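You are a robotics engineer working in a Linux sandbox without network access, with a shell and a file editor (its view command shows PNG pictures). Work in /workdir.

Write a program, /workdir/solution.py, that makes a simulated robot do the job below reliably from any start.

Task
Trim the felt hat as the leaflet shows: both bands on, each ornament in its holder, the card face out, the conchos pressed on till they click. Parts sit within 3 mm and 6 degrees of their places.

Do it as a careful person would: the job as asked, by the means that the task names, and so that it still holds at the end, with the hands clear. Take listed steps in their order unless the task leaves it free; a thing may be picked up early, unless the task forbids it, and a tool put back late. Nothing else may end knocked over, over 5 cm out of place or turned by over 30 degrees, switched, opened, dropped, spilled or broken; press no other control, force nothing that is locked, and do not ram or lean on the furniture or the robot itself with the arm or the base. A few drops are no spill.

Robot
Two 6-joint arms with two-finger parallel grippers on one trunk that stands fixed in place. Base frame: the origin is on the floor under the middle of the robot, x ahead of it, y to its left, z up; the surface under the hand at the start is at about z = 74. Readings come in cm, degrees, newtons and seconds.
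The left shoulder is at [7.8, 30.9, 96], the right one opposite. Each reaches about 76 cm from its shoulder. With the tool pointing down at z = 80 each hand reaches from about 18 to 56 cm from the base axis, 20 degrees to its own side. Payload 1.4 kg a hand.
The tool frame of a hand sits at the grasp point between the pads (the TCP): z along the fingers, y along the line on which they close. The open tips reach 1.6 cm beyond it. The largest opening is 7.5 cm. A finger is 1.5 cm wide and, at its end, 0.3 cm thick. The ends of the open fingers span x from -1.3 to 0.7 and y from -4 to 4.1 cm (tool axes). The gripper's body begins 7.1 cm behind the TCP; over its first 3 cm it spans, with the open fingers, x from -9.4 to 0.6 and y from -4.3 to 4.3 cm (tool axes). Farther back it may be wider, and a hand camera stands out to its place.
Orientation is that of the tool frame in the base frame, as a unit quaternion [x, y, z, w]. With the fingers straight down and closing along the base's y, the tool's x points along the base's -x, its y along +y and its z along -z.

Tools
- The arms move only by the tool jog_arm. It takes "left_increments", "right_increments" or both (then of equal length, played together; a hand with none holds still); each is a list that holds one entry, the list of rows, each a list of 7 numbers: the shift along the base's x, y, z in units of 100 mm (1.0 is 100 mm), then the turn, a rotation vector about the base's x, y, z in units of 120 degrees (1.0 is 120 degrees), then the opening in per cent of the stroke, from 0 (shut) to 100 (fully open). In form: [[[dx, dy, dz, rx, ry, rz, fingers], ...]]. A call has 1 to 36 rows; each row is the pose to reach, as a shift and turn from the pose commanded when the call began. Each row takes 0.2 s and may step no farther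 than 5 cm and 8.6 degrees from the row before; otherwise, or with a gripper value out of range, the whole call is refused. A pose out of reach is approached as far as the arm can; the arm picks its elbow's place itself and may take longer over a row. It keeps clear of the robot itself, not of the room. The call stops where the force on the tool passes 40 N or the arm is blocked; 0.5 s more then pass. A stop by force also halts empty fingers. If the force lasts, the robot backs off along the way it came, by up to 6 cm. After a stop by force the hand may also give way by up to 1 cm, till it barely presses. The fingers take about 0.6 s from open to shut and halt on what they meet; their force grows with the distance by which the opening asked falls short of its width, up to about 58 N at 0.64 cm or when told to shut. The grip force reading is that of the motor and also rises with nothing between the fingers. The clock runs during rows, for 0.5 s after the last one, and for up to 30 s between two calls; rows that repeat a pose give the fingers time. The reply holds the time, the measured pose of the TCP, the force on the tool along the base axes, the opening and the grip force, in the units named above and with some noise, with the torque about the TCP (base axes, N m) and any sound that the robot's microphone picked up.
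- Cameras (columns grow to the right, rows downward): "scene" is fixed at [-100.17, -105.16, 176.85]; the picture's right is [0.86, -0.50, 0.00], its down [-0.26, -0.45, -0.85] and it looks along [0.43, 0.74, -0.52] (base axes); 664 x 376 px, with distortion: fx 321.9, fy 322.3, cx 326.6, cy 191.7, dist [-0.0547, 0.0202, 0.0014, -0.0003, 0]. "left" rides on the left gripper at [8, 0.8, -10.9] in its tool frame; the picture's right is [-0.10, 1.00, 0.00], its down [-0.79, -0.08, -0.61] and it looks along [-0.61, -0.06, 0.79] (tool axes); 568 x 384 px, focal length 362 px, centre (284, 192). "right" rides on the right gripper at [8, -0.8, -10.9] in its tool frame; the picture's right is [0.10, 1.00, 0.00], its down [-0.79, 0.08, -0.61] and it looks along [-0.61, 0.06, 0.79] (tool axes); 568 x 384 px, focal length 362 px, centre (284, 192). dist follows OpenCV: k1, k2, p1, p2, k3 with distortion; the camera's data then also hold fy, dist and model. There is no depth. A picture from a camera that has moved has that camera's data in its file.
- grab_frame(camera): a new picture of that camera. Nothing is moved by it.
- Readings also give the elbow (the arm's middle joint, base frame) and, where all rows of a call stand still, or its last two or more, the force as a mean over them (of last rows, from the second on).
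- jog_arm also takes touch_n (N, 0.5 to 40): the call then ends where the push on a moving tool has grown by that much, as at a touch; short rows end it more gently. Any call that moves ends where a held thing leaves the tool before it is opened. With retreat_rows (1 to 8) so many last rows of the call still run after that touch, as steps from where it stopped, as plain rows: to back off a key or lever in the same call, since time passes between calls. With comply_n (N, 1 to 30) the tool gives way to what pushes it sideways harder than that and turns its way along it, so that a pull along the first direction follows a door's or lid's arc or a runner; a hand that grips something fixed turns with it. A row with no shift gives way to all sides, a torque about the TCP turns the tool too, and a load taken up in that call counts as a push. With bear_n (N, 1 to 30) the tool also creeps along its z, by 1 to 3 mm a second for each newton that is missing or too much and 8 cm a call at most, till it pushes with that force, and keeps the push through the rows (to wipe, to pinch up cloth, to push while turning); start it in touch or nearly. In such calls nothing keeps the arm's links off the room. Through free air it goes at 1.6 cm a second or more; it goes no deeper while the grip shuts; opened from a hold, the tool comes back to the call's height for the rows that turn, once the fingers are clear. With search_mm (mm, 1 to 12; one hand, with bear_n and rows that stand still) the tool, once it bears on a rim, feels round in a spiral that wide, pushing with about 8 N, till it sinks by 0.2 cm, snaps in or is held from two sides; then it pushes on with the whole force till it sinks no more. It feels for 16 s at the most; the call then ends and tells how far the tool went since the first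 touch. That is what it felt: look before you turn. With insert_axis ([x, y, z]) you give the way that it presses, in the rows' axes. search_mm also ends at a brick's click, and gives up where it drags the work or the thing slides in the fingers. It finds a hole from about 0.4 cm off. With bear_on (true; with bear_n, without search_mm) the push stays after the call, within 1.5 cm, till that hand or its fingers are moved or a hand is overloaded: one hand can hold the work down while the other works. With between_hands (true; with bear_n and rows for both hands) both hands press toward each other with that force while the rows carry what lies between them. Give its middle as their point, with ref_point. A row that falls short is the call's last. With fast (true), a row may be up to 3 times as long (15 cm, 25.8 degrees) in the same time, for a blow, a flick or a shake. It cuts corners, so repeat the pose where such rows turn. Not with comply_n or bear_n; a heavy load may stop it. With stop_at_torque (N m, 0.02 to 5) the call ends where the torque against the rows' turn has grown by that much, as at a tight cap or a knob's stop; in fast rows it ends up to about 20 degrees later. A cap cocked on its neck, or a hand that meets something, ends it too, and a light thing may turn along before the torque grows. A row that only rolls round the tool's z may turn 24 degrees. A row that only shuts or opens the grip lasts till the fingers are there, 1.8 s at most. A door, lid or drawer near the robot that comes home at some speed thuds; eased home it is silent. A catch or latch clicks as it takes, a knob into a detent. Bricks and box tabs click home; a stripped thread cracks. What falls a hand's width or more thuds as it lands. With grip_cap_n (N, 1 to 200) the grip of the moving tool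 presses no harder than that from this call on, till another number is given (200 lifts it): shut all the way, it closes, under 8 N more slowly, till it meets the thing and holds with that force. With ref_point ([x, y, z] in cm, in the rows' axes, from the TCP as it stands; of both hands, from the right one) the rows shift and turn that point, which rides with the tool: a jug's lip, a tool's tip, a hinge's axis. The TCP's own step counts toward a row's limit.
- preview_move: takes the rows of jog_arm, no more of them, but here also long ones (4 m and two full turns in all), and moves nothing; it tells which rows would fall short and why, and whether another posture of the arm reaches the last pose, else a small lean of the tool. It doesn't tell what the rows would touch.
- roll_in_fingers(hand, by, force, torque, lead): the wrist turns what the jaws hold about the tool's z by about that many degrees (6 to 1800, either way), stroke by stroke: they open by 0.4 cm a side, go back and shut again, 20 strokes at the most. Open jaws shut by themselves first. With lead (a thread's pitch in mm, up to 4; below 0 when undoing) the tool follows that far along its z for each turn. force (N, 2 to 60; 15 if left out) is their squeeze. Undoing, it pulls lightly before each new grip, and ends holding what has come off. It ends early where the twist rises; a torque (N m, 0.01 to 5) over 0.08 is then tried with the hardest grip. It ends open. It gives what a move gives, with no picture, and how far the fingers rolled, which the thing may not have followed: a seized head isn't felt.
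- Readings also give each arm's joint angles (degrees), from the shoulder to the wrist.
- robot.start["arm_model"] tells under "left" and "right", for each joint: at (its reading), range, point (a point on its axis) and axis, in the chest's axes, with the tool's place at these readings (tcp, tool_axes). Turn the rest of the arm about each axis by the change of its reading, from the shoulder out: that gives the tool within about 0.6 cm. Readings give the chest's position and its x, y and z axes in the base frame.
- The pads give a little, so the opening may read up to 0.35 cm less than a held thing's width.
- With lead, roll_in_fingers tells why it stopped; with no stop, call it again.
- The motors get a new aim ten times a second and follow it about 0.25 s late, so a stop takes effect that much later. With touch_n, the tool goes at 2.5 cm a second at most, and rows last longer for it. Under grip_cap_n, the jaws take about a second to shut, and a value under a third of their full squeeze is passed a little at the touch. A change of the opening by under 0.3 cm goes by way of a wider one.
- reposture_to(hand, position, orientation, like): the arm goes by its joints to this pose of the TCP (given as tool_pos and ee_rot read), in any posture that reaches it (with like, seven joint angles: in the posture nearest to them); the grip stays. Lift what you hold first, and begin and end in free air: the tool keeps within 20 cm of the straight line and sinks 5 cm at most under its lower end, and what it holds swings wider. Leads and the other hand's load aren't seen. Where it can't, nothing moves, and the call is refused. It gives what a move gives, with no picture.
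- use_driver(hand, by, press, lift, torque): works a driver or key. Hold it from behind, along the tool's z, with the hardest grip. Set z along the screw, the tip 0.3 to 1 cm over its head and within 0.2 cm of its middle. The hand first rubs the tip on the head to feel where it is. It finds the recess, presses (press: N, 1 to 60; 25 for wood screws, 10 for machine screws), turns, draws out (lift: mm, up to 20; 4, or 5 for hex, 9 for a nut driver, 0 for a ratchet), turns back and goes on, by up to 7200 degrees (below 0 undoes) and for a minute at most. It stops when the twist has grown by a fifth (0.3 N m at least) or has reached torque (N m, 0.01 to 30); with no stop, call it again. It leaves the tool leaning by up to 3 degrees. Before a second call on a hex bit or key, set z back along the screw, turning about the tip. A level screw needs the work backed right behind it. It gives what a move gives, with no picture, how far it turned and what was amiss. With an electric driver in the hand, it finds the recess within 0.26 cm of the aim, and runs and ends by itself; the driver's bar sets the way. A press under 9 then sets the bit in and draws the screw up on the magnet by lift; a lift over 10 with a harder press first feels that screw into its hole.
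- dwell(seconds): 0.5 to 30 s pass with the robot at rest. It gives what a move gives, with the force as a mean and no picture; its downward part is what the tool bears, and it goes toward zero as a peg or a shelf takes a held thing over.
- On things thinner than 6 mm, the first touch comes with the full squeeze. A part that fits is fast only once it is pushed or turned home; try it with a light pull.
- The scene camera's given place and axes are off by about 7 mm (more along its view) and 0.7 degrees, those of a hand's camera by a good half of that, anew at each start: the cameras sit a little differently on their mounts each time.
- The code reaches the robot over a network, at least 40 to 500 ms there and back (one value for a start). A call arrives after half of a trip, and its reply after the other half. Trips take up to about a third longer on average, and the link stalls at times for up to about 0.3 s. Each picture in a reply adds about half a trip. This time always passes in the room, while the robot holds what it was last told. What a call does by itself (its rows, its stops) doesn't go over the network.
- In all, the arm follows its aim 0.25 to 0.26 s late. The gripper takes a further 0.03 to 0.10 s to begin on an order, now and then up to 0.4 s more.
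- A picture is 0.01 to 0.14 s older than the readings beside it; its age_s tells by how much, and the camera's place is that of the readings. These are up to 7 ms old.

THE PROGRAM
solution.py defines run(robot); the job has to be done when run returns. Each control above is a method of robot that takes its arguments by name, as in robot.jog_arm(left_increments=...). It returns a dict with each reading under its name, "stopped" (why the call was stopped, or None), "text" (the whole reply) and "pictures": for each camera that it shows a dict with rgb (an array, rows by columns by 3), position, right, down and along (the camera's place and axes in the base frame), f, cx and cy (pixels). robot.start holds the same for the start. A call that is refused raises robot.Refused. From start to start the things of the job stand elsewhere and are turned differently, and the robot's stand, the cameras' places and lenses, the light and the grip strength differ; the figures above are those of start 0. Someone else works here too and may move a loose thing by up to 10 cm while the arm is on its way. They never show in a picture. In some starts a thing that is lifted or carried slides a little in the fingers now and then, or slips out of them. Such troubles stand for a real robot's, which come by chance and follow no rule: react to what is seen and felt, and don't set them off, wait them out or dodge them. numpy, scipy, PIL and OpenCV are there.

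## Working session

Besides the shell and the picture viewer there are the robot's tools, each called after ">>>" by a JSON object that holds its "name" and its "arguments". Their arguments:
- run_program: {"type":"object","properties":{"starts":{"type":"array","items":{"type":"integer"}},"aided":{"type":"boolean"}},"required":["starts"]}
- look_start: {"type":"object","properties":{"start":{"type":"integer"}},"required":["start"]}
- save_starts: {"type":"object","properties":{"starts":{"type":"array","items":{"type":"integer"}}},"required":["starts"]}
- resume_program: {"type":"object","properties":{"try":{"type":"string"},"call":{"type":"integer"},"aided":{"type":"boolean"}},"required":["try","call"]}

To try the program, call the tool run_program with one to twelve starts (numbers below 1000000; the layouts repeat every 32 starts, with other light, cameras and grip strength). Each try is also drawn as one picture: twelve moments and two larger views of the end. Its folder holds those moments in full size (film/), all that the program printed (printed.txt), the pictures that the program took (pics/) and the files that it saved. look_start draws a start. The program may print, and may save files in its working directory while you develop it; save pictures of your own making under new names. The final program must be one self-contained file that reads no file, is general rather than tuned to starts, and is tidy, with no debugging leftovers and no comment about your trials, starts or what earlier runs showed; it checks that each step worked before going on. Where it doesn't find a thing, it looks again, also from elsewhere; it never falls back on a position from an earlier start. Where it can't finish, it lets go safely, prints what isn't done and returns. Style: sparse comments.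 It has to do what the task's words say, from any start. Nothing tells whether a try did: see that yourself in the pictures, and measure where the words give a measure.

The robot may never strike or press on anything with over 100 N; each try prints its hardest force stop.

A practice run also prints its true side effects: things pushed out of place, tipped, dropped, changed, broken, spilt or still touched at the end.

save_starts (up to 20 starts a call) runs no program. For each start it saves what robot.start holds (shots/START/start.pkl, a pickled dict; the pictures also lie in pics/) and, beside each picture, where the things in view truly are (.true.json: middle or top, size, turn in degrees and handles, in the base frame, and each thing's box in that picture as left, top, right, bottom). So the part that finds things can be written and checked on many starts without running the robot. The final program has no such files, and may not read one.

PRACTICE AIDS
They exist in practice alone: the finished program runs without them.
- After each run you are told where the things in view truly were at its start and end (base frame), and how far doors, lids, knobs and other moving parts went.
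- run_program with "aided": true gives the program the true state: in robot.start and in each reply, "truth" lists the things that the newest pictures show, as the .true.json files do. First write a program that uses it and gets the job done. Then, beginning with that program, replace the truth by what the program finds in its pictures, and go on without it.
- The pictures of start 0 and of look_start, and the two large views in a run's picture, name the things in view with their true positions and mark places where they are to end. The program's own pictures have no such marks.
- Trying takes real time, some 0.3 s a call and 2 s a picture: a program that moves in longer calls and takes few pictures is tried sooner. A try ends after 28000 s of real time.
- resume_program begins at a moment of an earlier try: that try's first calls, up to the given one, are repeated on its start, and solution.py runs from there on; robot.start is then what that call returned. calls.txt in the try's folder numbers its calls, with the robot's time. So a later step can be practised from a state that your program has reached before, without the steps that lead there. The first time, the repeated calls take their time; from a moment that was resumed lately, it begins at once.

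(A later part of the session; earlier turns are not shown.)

```bash
cd /workdir && ls && wc -l dev/src/*.py dev/*.py
```

```text
dev
pics
runs
sheet.py
shots
solution.py
start0
tmp
  122 dev/src/10_geom.py
   80 dev/src/20_models.py
   48 dev/src/25_shapes.py
   27 dev/src/28_kinds.py
   57 dev/src/30_vision.py
  206 dev/src/35_scene.py
  176 dev/src/40_motion.py
   11 dev/b1.py
   49 dev/ba.py
   48 dev/batch.py
   43 dev/cal.py
   29 dev/e1.py
   36 dev/e2.py
   11 dev/e3.py
   24 dev/e4.py
   15 dev/e5.py
   32 dev/e6.py
  107 dev/em.py
    8 dev/f1.py
   15 dev/f2.py
   36 dev/harness.py
   40 dev/j1.py
   25 dev/k.py
   26 dev/k1.py
   26 dev/leaf.py
   63 dev/lib0.py
   24 dev/load.py
   14 dev/ov.py
   18 dev/t1.py
   25 dev/t2.py
   14 dev/t3.py
   10 dev/t4.py
    5 dev/v1.py
 1470 total
```

```bash
cd /workdir && cat dev/src/10_geom.py dev/src/20_models.py dev/src/25_shapes.py dev/src/28_kinds.py
```

```text
"""Trim the felt hat: both bands, the card, three conchos, three picks, the feathers and the flower.

Lengths are in cm and angles in degrees. Each thing has an edge model. One Kalman filter fits these
to the hand cameras' pictures, and with them the arms' joint offsets and the cameras' mounts.
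"""
import itertools

import cv2
import numpy as np
from scipy.spatial.transform import Rotation

TABLE = 74.0
HANDS = ('left', 'right')
DOWN = np.diag([-1.0, 1, -1, 1])


# ---------------------------------------------------------------- frames

def shift(x=0.0, y=0.0, z=0.0):
    T = np.eye(4)
    T[:3, 3] = x, y, z
    return T


def turn(axis, angle):
    i, j = {'x': (1, 2), 'y': (2, 0), 'z': (0, 1)}[axis]
    c, s = np.cos(np.radians(angle)), np.sin(np.radians(angle))
    T = np.eye(4)
    T[i, i], T[i, j], T[j, i], T[j, j] = c, -s, s, c
    return T


def frame(R, p):
    T = shift(*p)
    T[:3, :3] = R
    return T


def screw(d):
    return frame(cv2.Rodrigues(np.radians(d[3:]))[0], d[:3])


def gap(A, B):
    """Shift and rotation vector from pose B to pose A, in the axes that both are given in."""
    return np.r_[A[:3, 3] - B[:3, 3], Rotation.from_matrix(A[:3, :3] @ B[:3, :3].T).as_rotvec(degrees=True)]


def moved(T, d):
    return shift(*(T[:3, 3] + d[:3])) @ screw(np.r_[0, 0, 0, d[3:]]) @ frame(T[:3, :3], (0, 0, 0))


def inv(T):
    return frame(T[:3, :3].T, -T[:3, :3].T @ T[:3, 3])


def carry(T, P):
    return np.asarray(P) @ T[:3, :3].T + T[:3, 3]


def unit(v):
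    return v / (np.linalg.norm(v, axis=-1, keepdims=True) + 1e-12)


def heading(T):
    return np.degrees(np.arctan2(T[1, 0], T[0, 0]))


def wrap(angle):
    return (angle + 180) % 360 - 180


def flat(x, y, z, yaw):
    return shift(x, y, z) @ turn('z', yaw)


def aim(p, yaw=0.0, pitch=0.0):
    """A tool pose pointing down; its camera looks along yaw, and pitch lifts the fingers that way."""
    return flat(*p, yaw) @ turn('y', -pitch) @ DOWN


# ---------------------------------------------------------------- arm

BASE = {'left': np.array([6.0, 30, 96]), 'right': np.array([6.0, -30, 96])}
UPPER, FORE, BEND, WRIST = 26.4, np.hypot(24.5, 6), np.degrees(np.arctan2(6, 24.5)), 7.4
HAND = np.array([4.4, 0, 16.63])
LOWEST = np.array([-140, -88, 22, -88, -88, -118])
HIGHEST = np.array([140, 118, 172, 88, 88, 118])


def links(hand, q):
    """Frames of the shoulder, the elbow, the two wrist joints and the tool."""
    shoulder = flat(*BASE[hand], q[0]) @ shift(x=2) @ turn('y', q[1])
    elbow = shoulder @ shift(z=UPPER) @ turn('y', q[2])
    wrist = elbow @ turn('y', -BEND) @ shift(z=FORE) @ turn('y', BEND + q[3])
    palm = wrist @ shift(z=WRIST) @ turn('y', -180) @ turn('x', q[4]) @ turn('z', q[5]) @ DOWN
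    return shoulder, elbow, wrist, palm, palm @ shift(*HAND)


def forward(hand, q):
    return links(hand, q)[-1]


def inverse(hand, T):
    palm = T[:3, 3] - T[:3, :3] @ HAND - BASE[hand]
    swing = np.degrees(np.arctan2(palm[1], palm[0]))
    R = (turn('z', -swing) @ T @ DOWN)[:3, :3]
    pitch, roll, spin = np.degrees([np.arctan2(R[0, 2], R[2, 2]), np.arcsin(np.clip(-R[1, 2], -1, 1)),
                                    np.arctan2(R[1, 0], R[1, 1])])
    x = np.hypot(*palm[:2]) - 2 + WRIST * np.sin(np.radians(pitch))
    z = palm[2] + WRIST * np.cos(np.radians(pitch))
    cosine = (x * x + z * z - UPPER ** 2 - FORE ** 2) / (2 * UPPER * FORE)
    if abs(cosine) > 1:
        return None
    bend = np.arccos(cosine)
    lift = np.degrees(np.arctan2(x, z) - np.arctan2(FORE * np.sin(bend), UPPER + FORE * np.cos(bend)))
    fold = np.degrees(bend) + BEND
    return np.array([swing, lift, fold, pitch + 180 - lift - fold, roll, spin])


def slack(q):
    return -99 if q is None else min((q - LOWEST).min(), (HIGHEST - q).min())


# ---------------------------------------------------------------- things

COLOUR = dict(table=(150, 108, 75), felt=(105, 95, 100), wood=(220, 180, 120), hat=(205, 180, 130),
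              binding=(150, 105, 65), rim=(150, 95, 70), leather=(50, 24, 15), bore=(50, 28, 5),
              brass=(200, 160, 60), stud=(130, 90, 15), tube=(110, 70, 20), bead=(60, 200, 190),
              shade=(120, 85, 35), silver=(150, 145, 140), finger=(30, 30, 30), paper=(235, 232, 228), ground=(np.nan,) * 3)


def edge(P, T, left, right, facing=0, radius=0):
    """Rows of point, tangent, the colours on both sides, the side it is seen from, and a rod's radius."""
    P, T = np.broadcast_arrays(np.atleast_2d(P).astype(float), unit(np.atleast_2d(T).astype(float)))
    side = facing * np.cross(T, (0, 0, 1)) if np.isscalar(facing) else np.tile(facing, (len(P), 1))
    colours = np.tile(COLOUR[left] + COLOUR[right], (len(P), 1))
    return np.c_[P, T, colours, side, np.full(len(P), radius)]


def oval(a, b, z, n, x=0, y=0):
    t = (np.arange(n) + 0.5) * 2 * np.pi / n
    return np.c_[x + a * np.cos(t), y + b * np.sin(t), z + 0 * t], np.c_[-a * np.sin(t), b * np.cos(t), 0 * t]


def line(points, n):
    points = np.array(points, float)
    steps = np.diff(points, axis=0)
    along = ((np.arange(n) + 0.5) / n)[:, None, None]
    return (points[:-1] + along * steps).reshape(-1, 3), np.tile(steps, (n, 1))


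def rod(P, T, radius, colour):
    return np.r_[edge(P, T, colour, 'ground', 0, radius), edge(P, -np.array(T), colour, 'ground', 0, radius)]


def board_edges(D, top):
    x, y, z, r = D['fx'], D['fy'], D['fz'], D['rx']
    return np.r_[
        edge(*line([(-x, 9, z), (-x, -y, z), (x, -y, z), (x, 9, z)], 20), 'felt', 'wood'),
        edge(*line([(-12.5, 9, .8), (-12.5, -15, .8), (12.5, -15, .8), (12.5, 9, .8)], 20), 'wood', 'table', -1),
        edge(*line([(r - 1, D['r0'], z), (1 - r, D['r0'], z)], 20), 'felt', 'shade', -1),
        edge(*line([(r - 1, D['r0'], top), (1 - r, D['r0'], top)], 10), 'shade', 'wood', -1),
        edge(*line([(r - 1, D['r1'], top), (1 - r, D['r1'], top)], 20), 'wood', 'table', (0, -1, -0.5))]


def hat_edges(D):
    studs = [edge(*oval(D['sr'], D['sr'], D['sz'], 8, x, y), 'stud', 'hat')
             for x, y in ((D['s0'], 0), (D['s1'], D['s2']), (D['s1'], -D['s2']))]
    P, T = oval(D['ha'], D['hb'], D['hz'], 110)
    y = np.abs(P[:, 1]) / D['hb']
    P[:, 2] += D['h2'] * y ** 2 + D['h4'] * y ** 4 + D['h1'] * y ** 8
    P[:, :2] *= 1 + (D['hq'] * y ** 2 * (1 - y ** 2))[:, None] / 4
    return np.vstack([edge(P, np.roll(P, -1, 0) - np.roll(P, 1, 0), 'hat', 'binding'), *studs])


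def leather_edges(D):
    a, b, h = D['ia'], D['ib'], D['lh']
    tubes = [(D[f't{k}x'], D[f't{k}y']) for k in range(7)]
    return np.vstack([
        edge(*oval(a, b, h, 70), 'leather', 'rim', -1),
        edge(*oval(a, b, h, 50), 'ground', 'rim', 1),
        edge(*oval(a + D['lw'], b + D['lw'], h, 50), 'rim', 'ground', -1),
        *[edge(*oval(D['tr'], D['tr'], D['tz'], 10, x, y), 'bore', 'brass') for x, y in tubes]])


def bead_edges(D):
    P, T = oval(D['ca'], D['cb'], 0, 720)
    length = np.cumsum(np.linalg.norm(T, axis=1))
    beads = np.searchsorted(length, [k / 72 * length[-1] for k in range(72) if k % 6])
    return rod(P[beads], T[beads], D['cr'], 'bead')


def finger_edges(D, opening):
    outline = np.array([(D['gx'], D['gt'], D['gz']), (D['kx'], D['ky'], D['kz']), (D['bx'], D['by'], -5)])
    back = np.array([(D['ex'], D['ey'], -2.5), (D['cx'], D['cy'], D['cz']), (D['gx'], D['gi'], D['gz'])])
    rows = []
    for side in (1, -1):
        for points, n in ((outline, 10), ([back[2], outline[0]], 3), (back, 6))[:3 if opening > 5 else 2]:
            points = (np.array(points) + (0, opening / 2, 0)) * (1, side, 1)
            rows.append(edge(*line(points[::-side], n), 'finger', 'felt'))
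    return np.vstack(rows)


def box(P, low, high):
    d = np.maximum(np.subtract(low, P), P - high)
    return np.linalg.norm(np.maximum(d, 0), axis=-1) + np.minimum(d.max(-1), 0)


def off_oval(P, a, b):
    x, y = P[..., 0], P[..., 1]
    r = np.hypot(x / a, y / b) + 1e-6
    return (r - 1) * r / (np.hypot(x / a ** 2, y / b ** 2) + 1e-6 / b)


def slab(side, P, low, high):
    up = np.maximum(low - P[..., 2], P[..., 2] - high)
    return np.hypot(np.maximum(side, 0), np.maximum(up, 0)) + np.minimum(np.maximum(side, up), 0)


def hat_solid(P):
    taper = np.interp(P[..., 2], (3, 9.5, 10.6, 11.2), (0, 1.3, 1.9, 3))
    return np.minimum(slab(off_oval(P, 16.1, 14.7), P, 0, 0.45 + 1.4 * np.minimum(np.abs(P[..., 1]) / 14.4, 1) ** 4), slab(off_oval(P, 9.45, 8.05) + taper, P, 0, 11.2))


def board_solid(P, top):
    return np.minimum(box(P, (-12.5, -15, 0), (12.5, 15, 0.8)), box(P, (-11.8, 10.5, 0), (11.8, 13, top)))


def leather_solid(P):
    tubes = np.linalg.norm(P[..., None, :2] - TUBES, axis=-1).min(-1) - 0.55
    side = np.minimum(np.abs(off_oval(P, 9.82, 8.42)) - 0.2, tubes)
    return np.minimum(slab(side, P, 0, 2.7), box(P, (-2.4, -9.8, 0), (2.4, -8.5, 2.6)))


def bead_solid(P):
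    return np.hypot(off_oval(P, 10, 8.6), P[..., 2]) - 0.4


def leaflet_solid(P):
    lean = (np.abs(P[..., 1]) - 9.7) * 0.94 + P[..., 2] * 0.34
    return np.maximum(np.maximum(lean, np.abs(P[..., 0]) - 21), P[..., 2] - 26.5)


def robot_solid(P):
    return box(P, (-30, -40, 0), (14, 40, 90))


FINGER_TIP = np.array([(0.8, 0.16, 1.2), (0.8, -0.1, 1.2), (-0.4, -0.15, 1), (-3.5, 0, -2.5), (0.8, 0.62, -1.5)])
FINGER_ROOT = np.array([(0.8, 0.62, -1.5), (0.8, 0, -1.5), (-3.5, 0, -2.5), (-8, 0.3, -7), (0.8, 2.6, -6.3)])


D=dict(fx=11.75,fy=14.25,fz=0.8,rx=11.7,r0=10.5,r1=13,ha=15.95,hb=14.5,hz=0.35,s0=13.7,s1=12.8,s2=4.45,sr=.55,sz=.55,ia=9.62,ib=8.21,lh=2.6,lz=0,lw=.4,tr=.38,tz=2.65,
 t0x=-10.55,t0y=-2.84,t1x=-8.92,t1y=-5.67,t2x=-6.48,t2y=-7.79,t3x=-3.58,t3y=-9.09,t4x=6.19,t4y=-7.96,t5x=9.06,t5y=-5.5,t6x=10.71,t6y=-2.32,ca=9.99,cb=8.61,cr=.36,
 gx=.79,gt=.16,gz=1.16,gi=-.11,kx=.81,ky=.62,kz=-1.5,bx=.84,by=2.06,ex=-3.48,ey=0,cx=-.39,cy=-.15,cz=.96,top0=3.8,top1=3.0)
D.update(h2=0,h4=0,h1=0,hq=0,fx=11.73,fy=14.26,fz=0.85,r0=10.56,r1=13.02,top0=3.81,top1=3.02,s0=13.78,s1=12.87,s2=4.42,sr=0.49,sz=0.56,ia=9.53,ib=8.16,lh=2.86,lw=0.38,tr=0.35,tz=2.76,ca=9.98,cb=8.62,cr=0.34,t0x=-10.50,t0y=-2.82,t1x=-8.87,t1y=-5.64,t2x=-6.43,t2y=-7.76,t3x=-3.54,t3y=-9.06,t4x=6.17,t4y=-7.93,t5x=9.02,t5y=-5.48,t6x=10.66,t6y=-2.30)
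D.update(h1=0.3,h2=0,h4=1.2,ha=15.95,hb=14.38,hz=0.46,s0=13.83,s1=12.91,s2=4.44,sr=0.56,sz=0.55)
D.update(h1=0.11,h2=0.12,h4=1.15,hq=0.05,fx=11.72,fy=14.25,fz=0.86,r0=10.56,r1=13.01,top0=3.82,top1=3.02,ha=15.97,hb=14.41,hz=0.46,s0=13.83,s1=12.92,s2=4.44,sr=0.56,sz=0.56,ia=9.52,ib=8.16,lh=2.87,lw=0.38,tr=0.35,tz=2.76,ca=9.97,cb=8.61,cr=0.33,t0x=-10.49,t0y=-2.84,t1x=-8.86,t1y=-5.66,t2x=-6.41,t2y=-7.77,t3x=-3.52,t3y=-9.06,t4x=6.18,t4y=-7.92,t5x=9.02,t5y=-5.47,t6x=10.66,t6y=-2.29)
TUBES = np.array([(D[f't{k}x'], D[f't{k}y']) for k in range(7)])


class Kind:
    def __init__(self, edges, solid, balls=None, enough=40):
        self.edges, self.solid, self.balls, self.enough = edges, solid, balls, enough


def balls(P, radius):
    return np.c_[P, np.full(len(P), radius)]


def kinds(D): return {
    'hat': Kind(hat_edges(D), hat_solid),
    'leather band': Kind(leather_edges(D), leather_solid, balls(np.r_[oval(9.7, 8.35, 0.2, 24)[0], np.c_[TUBES * 1.03, [0.2] * 7]], 0.2)),
    'bead band': Kind(bead_edges(D), bead_solid, balls(oval(10, 8.6, 0, 24)[0], 0.4)),
    'feather board': Kind(board_edges(D, D['top0']), lambda P: board_solid(P, 3.8)),
    'pick board': Kind(board_edges(D, D['top1']), lambda P: board_solid(P, 3.0)),
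}
KINDS=kinds(D)
```

```bash
cd /workdir && cat dev/src/30_vision.py dev/src/35_scene.py
```

```text
# ---------------------------------------------------------------- vision

class Picture:
    def __init__(self, hand, data, q, opening):
        self.hand, self.q, self.opening = hand, q, opening
        self.focal, self.centre = data['f'], np.array([data['cx'], data['cy']]) - 0.5
        self.rgb = cv2.GaussianBlur(np.asarray(data['rgb'], np.float32), (0, 0), 0.6)
        self.size = np.array(self.rgb.shape[1::-1])
        self.slopes = {}

    def project(self, Q):
        return Q[..., :2] / np.maximum(Q[..., 2:], 1) * self.focal + self.centre

    def look_up(self, image, u):
        u = np.clip(np.rint(u).astype(int), 0, self.size - 1)
        return image[u[..., 1], u[..., 0]]

    def response(self, u, normal, contrast, blur):
        if blur not in self.slopes:
            smooth = cv2.GaussianBlur(np.log(self.rgb + 10), (0, 0), blur)
            self.slopes[blur] = np.stack([cv2.Sobel(smooth, -1, 1, 0), cv2.Sobel(smooth, -1, 0, 1)], 2) * blur / 3.2
        slope = (self.look_up(self.slopes[blur], u) * contrast[..., None, :]).sum(-1)
        along = slope[..., 0] * normal[..., 1] - slope[..., 1] * normal[..., 0]
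        return np.clip((slope * normal).sum(-1) - 0.5 * np.abs(along), -0.2, 0.4)

    def find_edges(self, u, normal, contrast, reach, floor=0):
        """Offset along each normal to the nearest strong edge of the expected colours, and its strength."""
        steps = np.arange(-reach - 2, reach + 3.0)
        at = (u[:, None] + steps[:, None] * normal[:, None]).astype(np.float32)
        profile = cv2.remap(self.rgb, at[..., 0], at[..., 1], cv2.INTER_LINEAR, borderMode=cv2.BORDER_REPLICATE)
        profile = np.maximum(profile, floor * profile.max(1, keepdims=True))
        level = cv2.blur(profile, (7, 1))[:, 2:-2] + 10
        rise = profile[:, 2:] - profile[:, :-2]
        before, here, after = ((rise[:, k:rise.shape[1] - 2 + k] / level * contrast[:, None]).sum(2) for k in range(3))
        strength = here * (here >= before) * (here >= after)
        best = (strength * np.exp(-0.5 * (steps[2:-2] / (0.7 * reach)) ** 2)).argmax(1)
        a, b, c, strength = (x[np.arange(len(u)), best] for x in (before, here, after, strength))
        return steps[2:-2][best] + np.clip(0.5 * (a - c) / np.minimum(a - 2 * b + c, -1e-6), -0.5, 0.5), strength


def sight(edges, eye, picture):
    """For a camera at the pose eye in a model's frame: its edge points, their pixels, normals and Jacobians."""
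    P, T = edges[:, :3], edges[:, 3:6]
    P = P + edges[:, 15:] * unit(np.cross(P - eye[:3, 3], T))
    Q = carry(inv(eye), P)
    depth = np.maximum(Q[:, 2:], 1)
    G = np.stack([eye[:3, k] - Q[:, k:k + 1] / depth * eye[:3, 2] for k in (0, 1)], 1) * (picture.focal / depth)[:, None]
    tangent = unit((G * T[:, None]).sum(2))
    J = np.concatenate([G, np.radians(np.cross(P[:, None], G))], 2)
    return P, picture.project(Q), np.c_[-tangent[:, 1], tangent[:, 0]], J


def contrasts(edges, ground):
    colours = np.log(np.where(np.isnan(edges[:, 6:12]), COLOUR[ground] * 2, edges[:, 6:12]) + 10)
    return unit(colours[:, 3:] - colours[:, :3])


MOUNT = {'left': shift(8.0, 0.79, -10.87) @ turn('z', 95.58) @ turn('x', -37.74),
         'right': shift(8.02, -0.78, -10.96) @ turn('z', 84.44) @ turn('x', -37.77)}
PLAY = np.array([0.15, 0.18, 0.15, 0.25, 0.35, 0.25])
LYING = (1.0, 1.0, 0.02, 0.05, 0.05, 5)


class Scene:
    """What is known of the arms and the things. A held thing's pose is kept in its hand's tool frame."""

    def __init__(self):
        self.value, self.slot, self.cov = {}, {}, np.zeros((0, 0))
        self.holder, self.ground, self.joints = {}, {}, {}
        for hand in HANDS:
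            self.assume((hand, 'offset'), np.zeros(6), (1.1, 1.4, 1.4, 1.8, 1.8, 2))
            self.assume((hand, 'play'), np.zeros(6), PLAY)
            self.assume((hand, 'mount'), MOUNT[hand], (0.22, 0.25, 0.45, 0.25, 0.25, 0.25))

    def copy(self):
        other = Scene.__new__(Scene)
        other.__dict__ = {key: value.copy() for key, value in self.__dict__.items()}
        return other

    def assume(self, key, value, spread):
        if key not in self.slot:
            self.slot[key] = slice(len(self.cov), len(self.cov) + 6)
            self.cov = np.pad(self.cov, (0, 6))
        self.value[key] = value
        self.cov[self.slot[key]] = self.cov[:, self.slot[key]] = 0
        self.doubt(key, spread)

    def doubt(self, key, spread):
        self.cov[self.slot[key], self.slot[key]] += np.diag(np.square(spread))

    def put(self, name, pose, spread=LYING, ground=None, holder=None):
        self.assume(name, pose, spread)
        self.holder[name] = holder
        self.ground[name] = ground or self.ground.get(name, 'felt')

    def forget(self, name):
        self.holder.pop(name, None)

    def __contains__(self, name):
        return name in self.holder

    def __getitem__(self, name):
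        return self.tool(self.holder[name]) @ self.value[name] if self.holder[name] else self.value[name]

    def error(self, hand):
        return self.value[hand, 'offset'] + self.value[hand, 'play']

    def tool(self, hand):
        return forward(hand, self.joints[hand] + self.error(hand))

    def camera(self, hand):
        return self.tool(hand) @ self.value[hand, 'mount']

    def advance(self, hand, q):
        """The part of the joints' error that depends on posture fades as the arm moves."""
        keep = np.exp(-np.abs(q - self.joints.get(hand, q)).max() / 25 - 0.03)
        play = self.slot[hand, 'play']
        self.joints[hand] = q
        self.value[hand, 'play'] = keep * self.value[hand, 'play']
        self.cov[play] *= keep
        self.cov[:, play] *= keep
        self.doubt((hand, 'play'), PLAY * np.sqrt(1 - keep ** 2))

    def step(self, key, d):
        value = self.value[key]
        self.value[key] = value @ screw(d) if value.ndim == 2 else value + d

    def distance(self, P, skip=()):
        d = np.minimum(P[..., 2] - TABLE, robot_solid(P))
        for name, holder in self.holder.items():
            if not holder and name not in skip:
                d = np.minimum(d, KINDS[name].solid(carry(inv(self[name]), P)))
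        return d

    def eye(self, name, hand):
        return self.value[hand, 'mount'] if name == 'fingers' else inv(self[name]) @ self.camera(hand)

    def sensitivity(self, name, hand):
        """How the state moves a thing before a camera, in the thing's own frame."""
        eye, A = self.eye(name, hand), np.zeros((6, len(self.cov)))
        for key in {name, (hand, 'mount'), (hand, 'offset'), (hand, 'play')} & set(self.slot):
            value = self.value[key]
            for k in range(6):
                self.step(key, np.eye(6)[k] * 1e-3)
                A[:, self.slot[key].start + k] = gap(eye @ inv(self.eye(name, hand)), np.eye(4)) * 1e3
                self.value[key] = value
        return A

    def free_pixels(self, picture):
        mask = np.ones(picture.size[::-1], np.uint8)
        mask[300:] = mask[:2] = mask[:, :2] = mask[:, -2:] = 0
        for side, part in itertools.product((1, -1), (FINGER_TIP, FINGER_ROOT)):
            Q = carry(inv(self.value[picture.hand, 'mount']), (part + (0, picture.opening / 2, 0)) * (1, side, 1))
            cv2.fillConvexPoly(mask, cv2.convexHull(picture.project(Q).astype(np.int32)), 0)
        return cv2.erode(mask, np.ones((7, 7), np.uint8)) > 0

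    def in_view(self, name, picture, eye):
        if name == 'fingers':
            return finger_edges(D, picture.opening)
        edges = KINDS[name].edges
        ray = eye[:3, 3] - edges[:, :3]
        seen = picture.look_up(self.free_pixels(picture), picture.project(carry(inv(eye), edges[:, :3])))
        seen &= ((edges[:, 12:15] * unit(ray)).sum(1) > 0.12) | ~edges[:, 12:15].any(1)
        edges, ray = edges[seen], unit(ray[seen])
        P = edges[:, None, :3] + ray[:, None] * np.geomspace(0.8, 16, 12)[:, None]
        return edges[self.distance(carry(self.camera(picture.hand) @ inv(eye), P)).min(1, initial=1) > -0.15]

    def track(self, name, picture):
        """Fit a thing to a picture. Returns how many of its edge points were found, and how many should show."""
        hand, ground = picture.hand, self.ground.get(name, 'felt')
        self.advance(hand, picture.q)
        start = self.eye(name, hand)
        edges = self.in_view(name, picture, start)
        if len(edges) < 8:
            return 0, 0
        A = self.sensitivity(name, hand)
        S = A @ self.cov @ A.T + 1e-8 * np.eye(6)
        _, u, normal, J = sight(edges, start, picture)
        blur = np.sqrt(np.einsum('mij,jk,mik->m', J, S, J).mean())
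        move, reach = np.zeros(6), (3, 2, 2)
        if blur > 2:
            draws = np.random.default_rng(0).standard_normal((1500, 6))
            root, best = np.linalg.cholesky(S), np.zeros(6)
            for scale, smooth in ((1.2, 3), (0.4, 3), (0.15, 1.5)):
                z = np.r_[[best], best + draws * scale]
                score = picture.response(u + np.einsum('mij,kj->kmi', J, z @ root.T), normal,
                                         contrasts(edges, ground), smooth).sum(1)
                best = z[(score - 0.15 * (z * z).sum(1)).argmax()]
            move, reach = root @ best, (7, 5, 4, 3, 2, 2)
            edges = self.in_view(name, picture, inv(screw(move)) @ start)
            if len(edges) < 8:
                return 0, 0
        prior = np.linalg.inv(S)
        for pixels in reach:
            _, u, normal, J = sight(edges, inv(screw(move)) @ start, picture)
            miss, strength = picture.find_edges(u, normal, contrasts(edges, ground), pixels, 0.65 * (name == 'hat'))
            J = (J * normal[..., None]).sum(1)
            d = np.zeros(6)
            for _ in range(3):
                weight = (strength > 0.1) / (1 + ((miss - J @ d) / max(pixels / 4, 0.7)) ** 2)
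                information = J.T @ (J * weight[:, None])
                d = np.linalg.solve(information + prior, J.T @ (weight * miss) - prior @ move)
            move = gap(screw(move) @ screw(d), np.eye(4))
        found = int(((strength > 0.1) & (np.abs(miss - J @ d) < 0.9)).sum())
        if found >= max(6, 0.45 * len(edges)) and move @ prior @ move < 30:
            self.absorb(name, hand, inv(screw(move)) @ start, information)
            return found, len(edges)
        return 0, len(edges)

    def absorb(self, name, hand, eye, information):
        for _ in range(2):
            A = self.sensitivity(name, hand)
            gain = self.cov @ A.T
            S = A @ gain + 1e-8 * np.eye(6)
            d = gain @ np.linalg.solve(S, gap(self.eye(name, hand) @ inv(eye), np.eye(4)))
            for key, slot in self.slot.items():
                self.step(key, d[slot])
        self.cov = self.cov - gain @ np.linalg.solve(np.eye(6) + information @ S, information) @ gain.T
        self.cov = (self.cov + self.cov.T) / 2

    def guesses(self, name, picture, centre, radius, yaws):
        """The poses on a grid that fit a picture best."""
        self.advance(picture.hand, picture.q)
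        camera, free = self.camera(picture.hand), self.free_pixels(picture)
        edges = KINDS[name].edges
        edges = edges[np.linspace(0, len(edges) - 1, 90).astype(int)]
        steps = np.arange(-radius, radius + 0.1, 0.9)
        places = np.array([(x, y, 0) for x in steps for y in steps]) + centre
        contrast, scores = contrasts(edges, self.ground.get(name, 'felt')), []
        for yaw in yaws:
            R = turn('z', yaw)
            P = carry(R, edges[:, :3]) + places[:, None]
            T, ray = carry(R, edges[:, 3:6]), unit(camera[:3, 3] - P)
            Q = carry(inv(camera), P + edges[:, 15:] * unit(np.cross(T, ray)))
            u = picture.project(Q)
            tangent = unit(picture.project(Q + 0.01 * T @ camera[:3, :3]) - u)
            seen = picture.look_up(free, u) & ((carry(R, edges[:, 12:15]) * ray).sum(-1) >= 0)
            scores.append((picture.response(u, tangent[..., ::-1] * (-1, 1), contrast, 3) * seen).sum(1))
        scores, best = np.array(scores), []
        for _ in range(4):
            k, m = np.unravel_index(scores.argmax(), scores.shape)
            best.append((scores[k, m], flat(*places[m], yaws[k])))
            scores[np.ix_(np.abs(wrap(np.array(yaws) - yaws[k])) < 20, np.linalg.norm(places - places[m], axis=1) < 3)] = -9
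        return best

    def locate(self, name, pictures, centre, radius, yaws, spread=LYING):
        """Search the pictures for a thing that lies at the height of centre."""
        self.forget(name)
        guesses = [(score, pose, k) for k, picture in enumerate(pictures)
                   for score, pose in self.guesses(name, picture, centre, radius, yaws)]
        best, most = None, KINDS[name].enough
        for _, pose, k in sorted(guesses, key=lambda guess: -guess[0])[:8]:
            trial = self.copy()
            trial.put(name, pose, spread)
            counts = np.array([trial.track(name, picture) for picture in pictures[k:] + pictures[:k]])
            merit = 1.5 * counts[:, 0].sum() - 0.5 * counts[:, 1].sum()
            if merit > most:
                best, most = trial, merit
        if best:
            self.__dict__ = best.__dict__
        return best is not None
```

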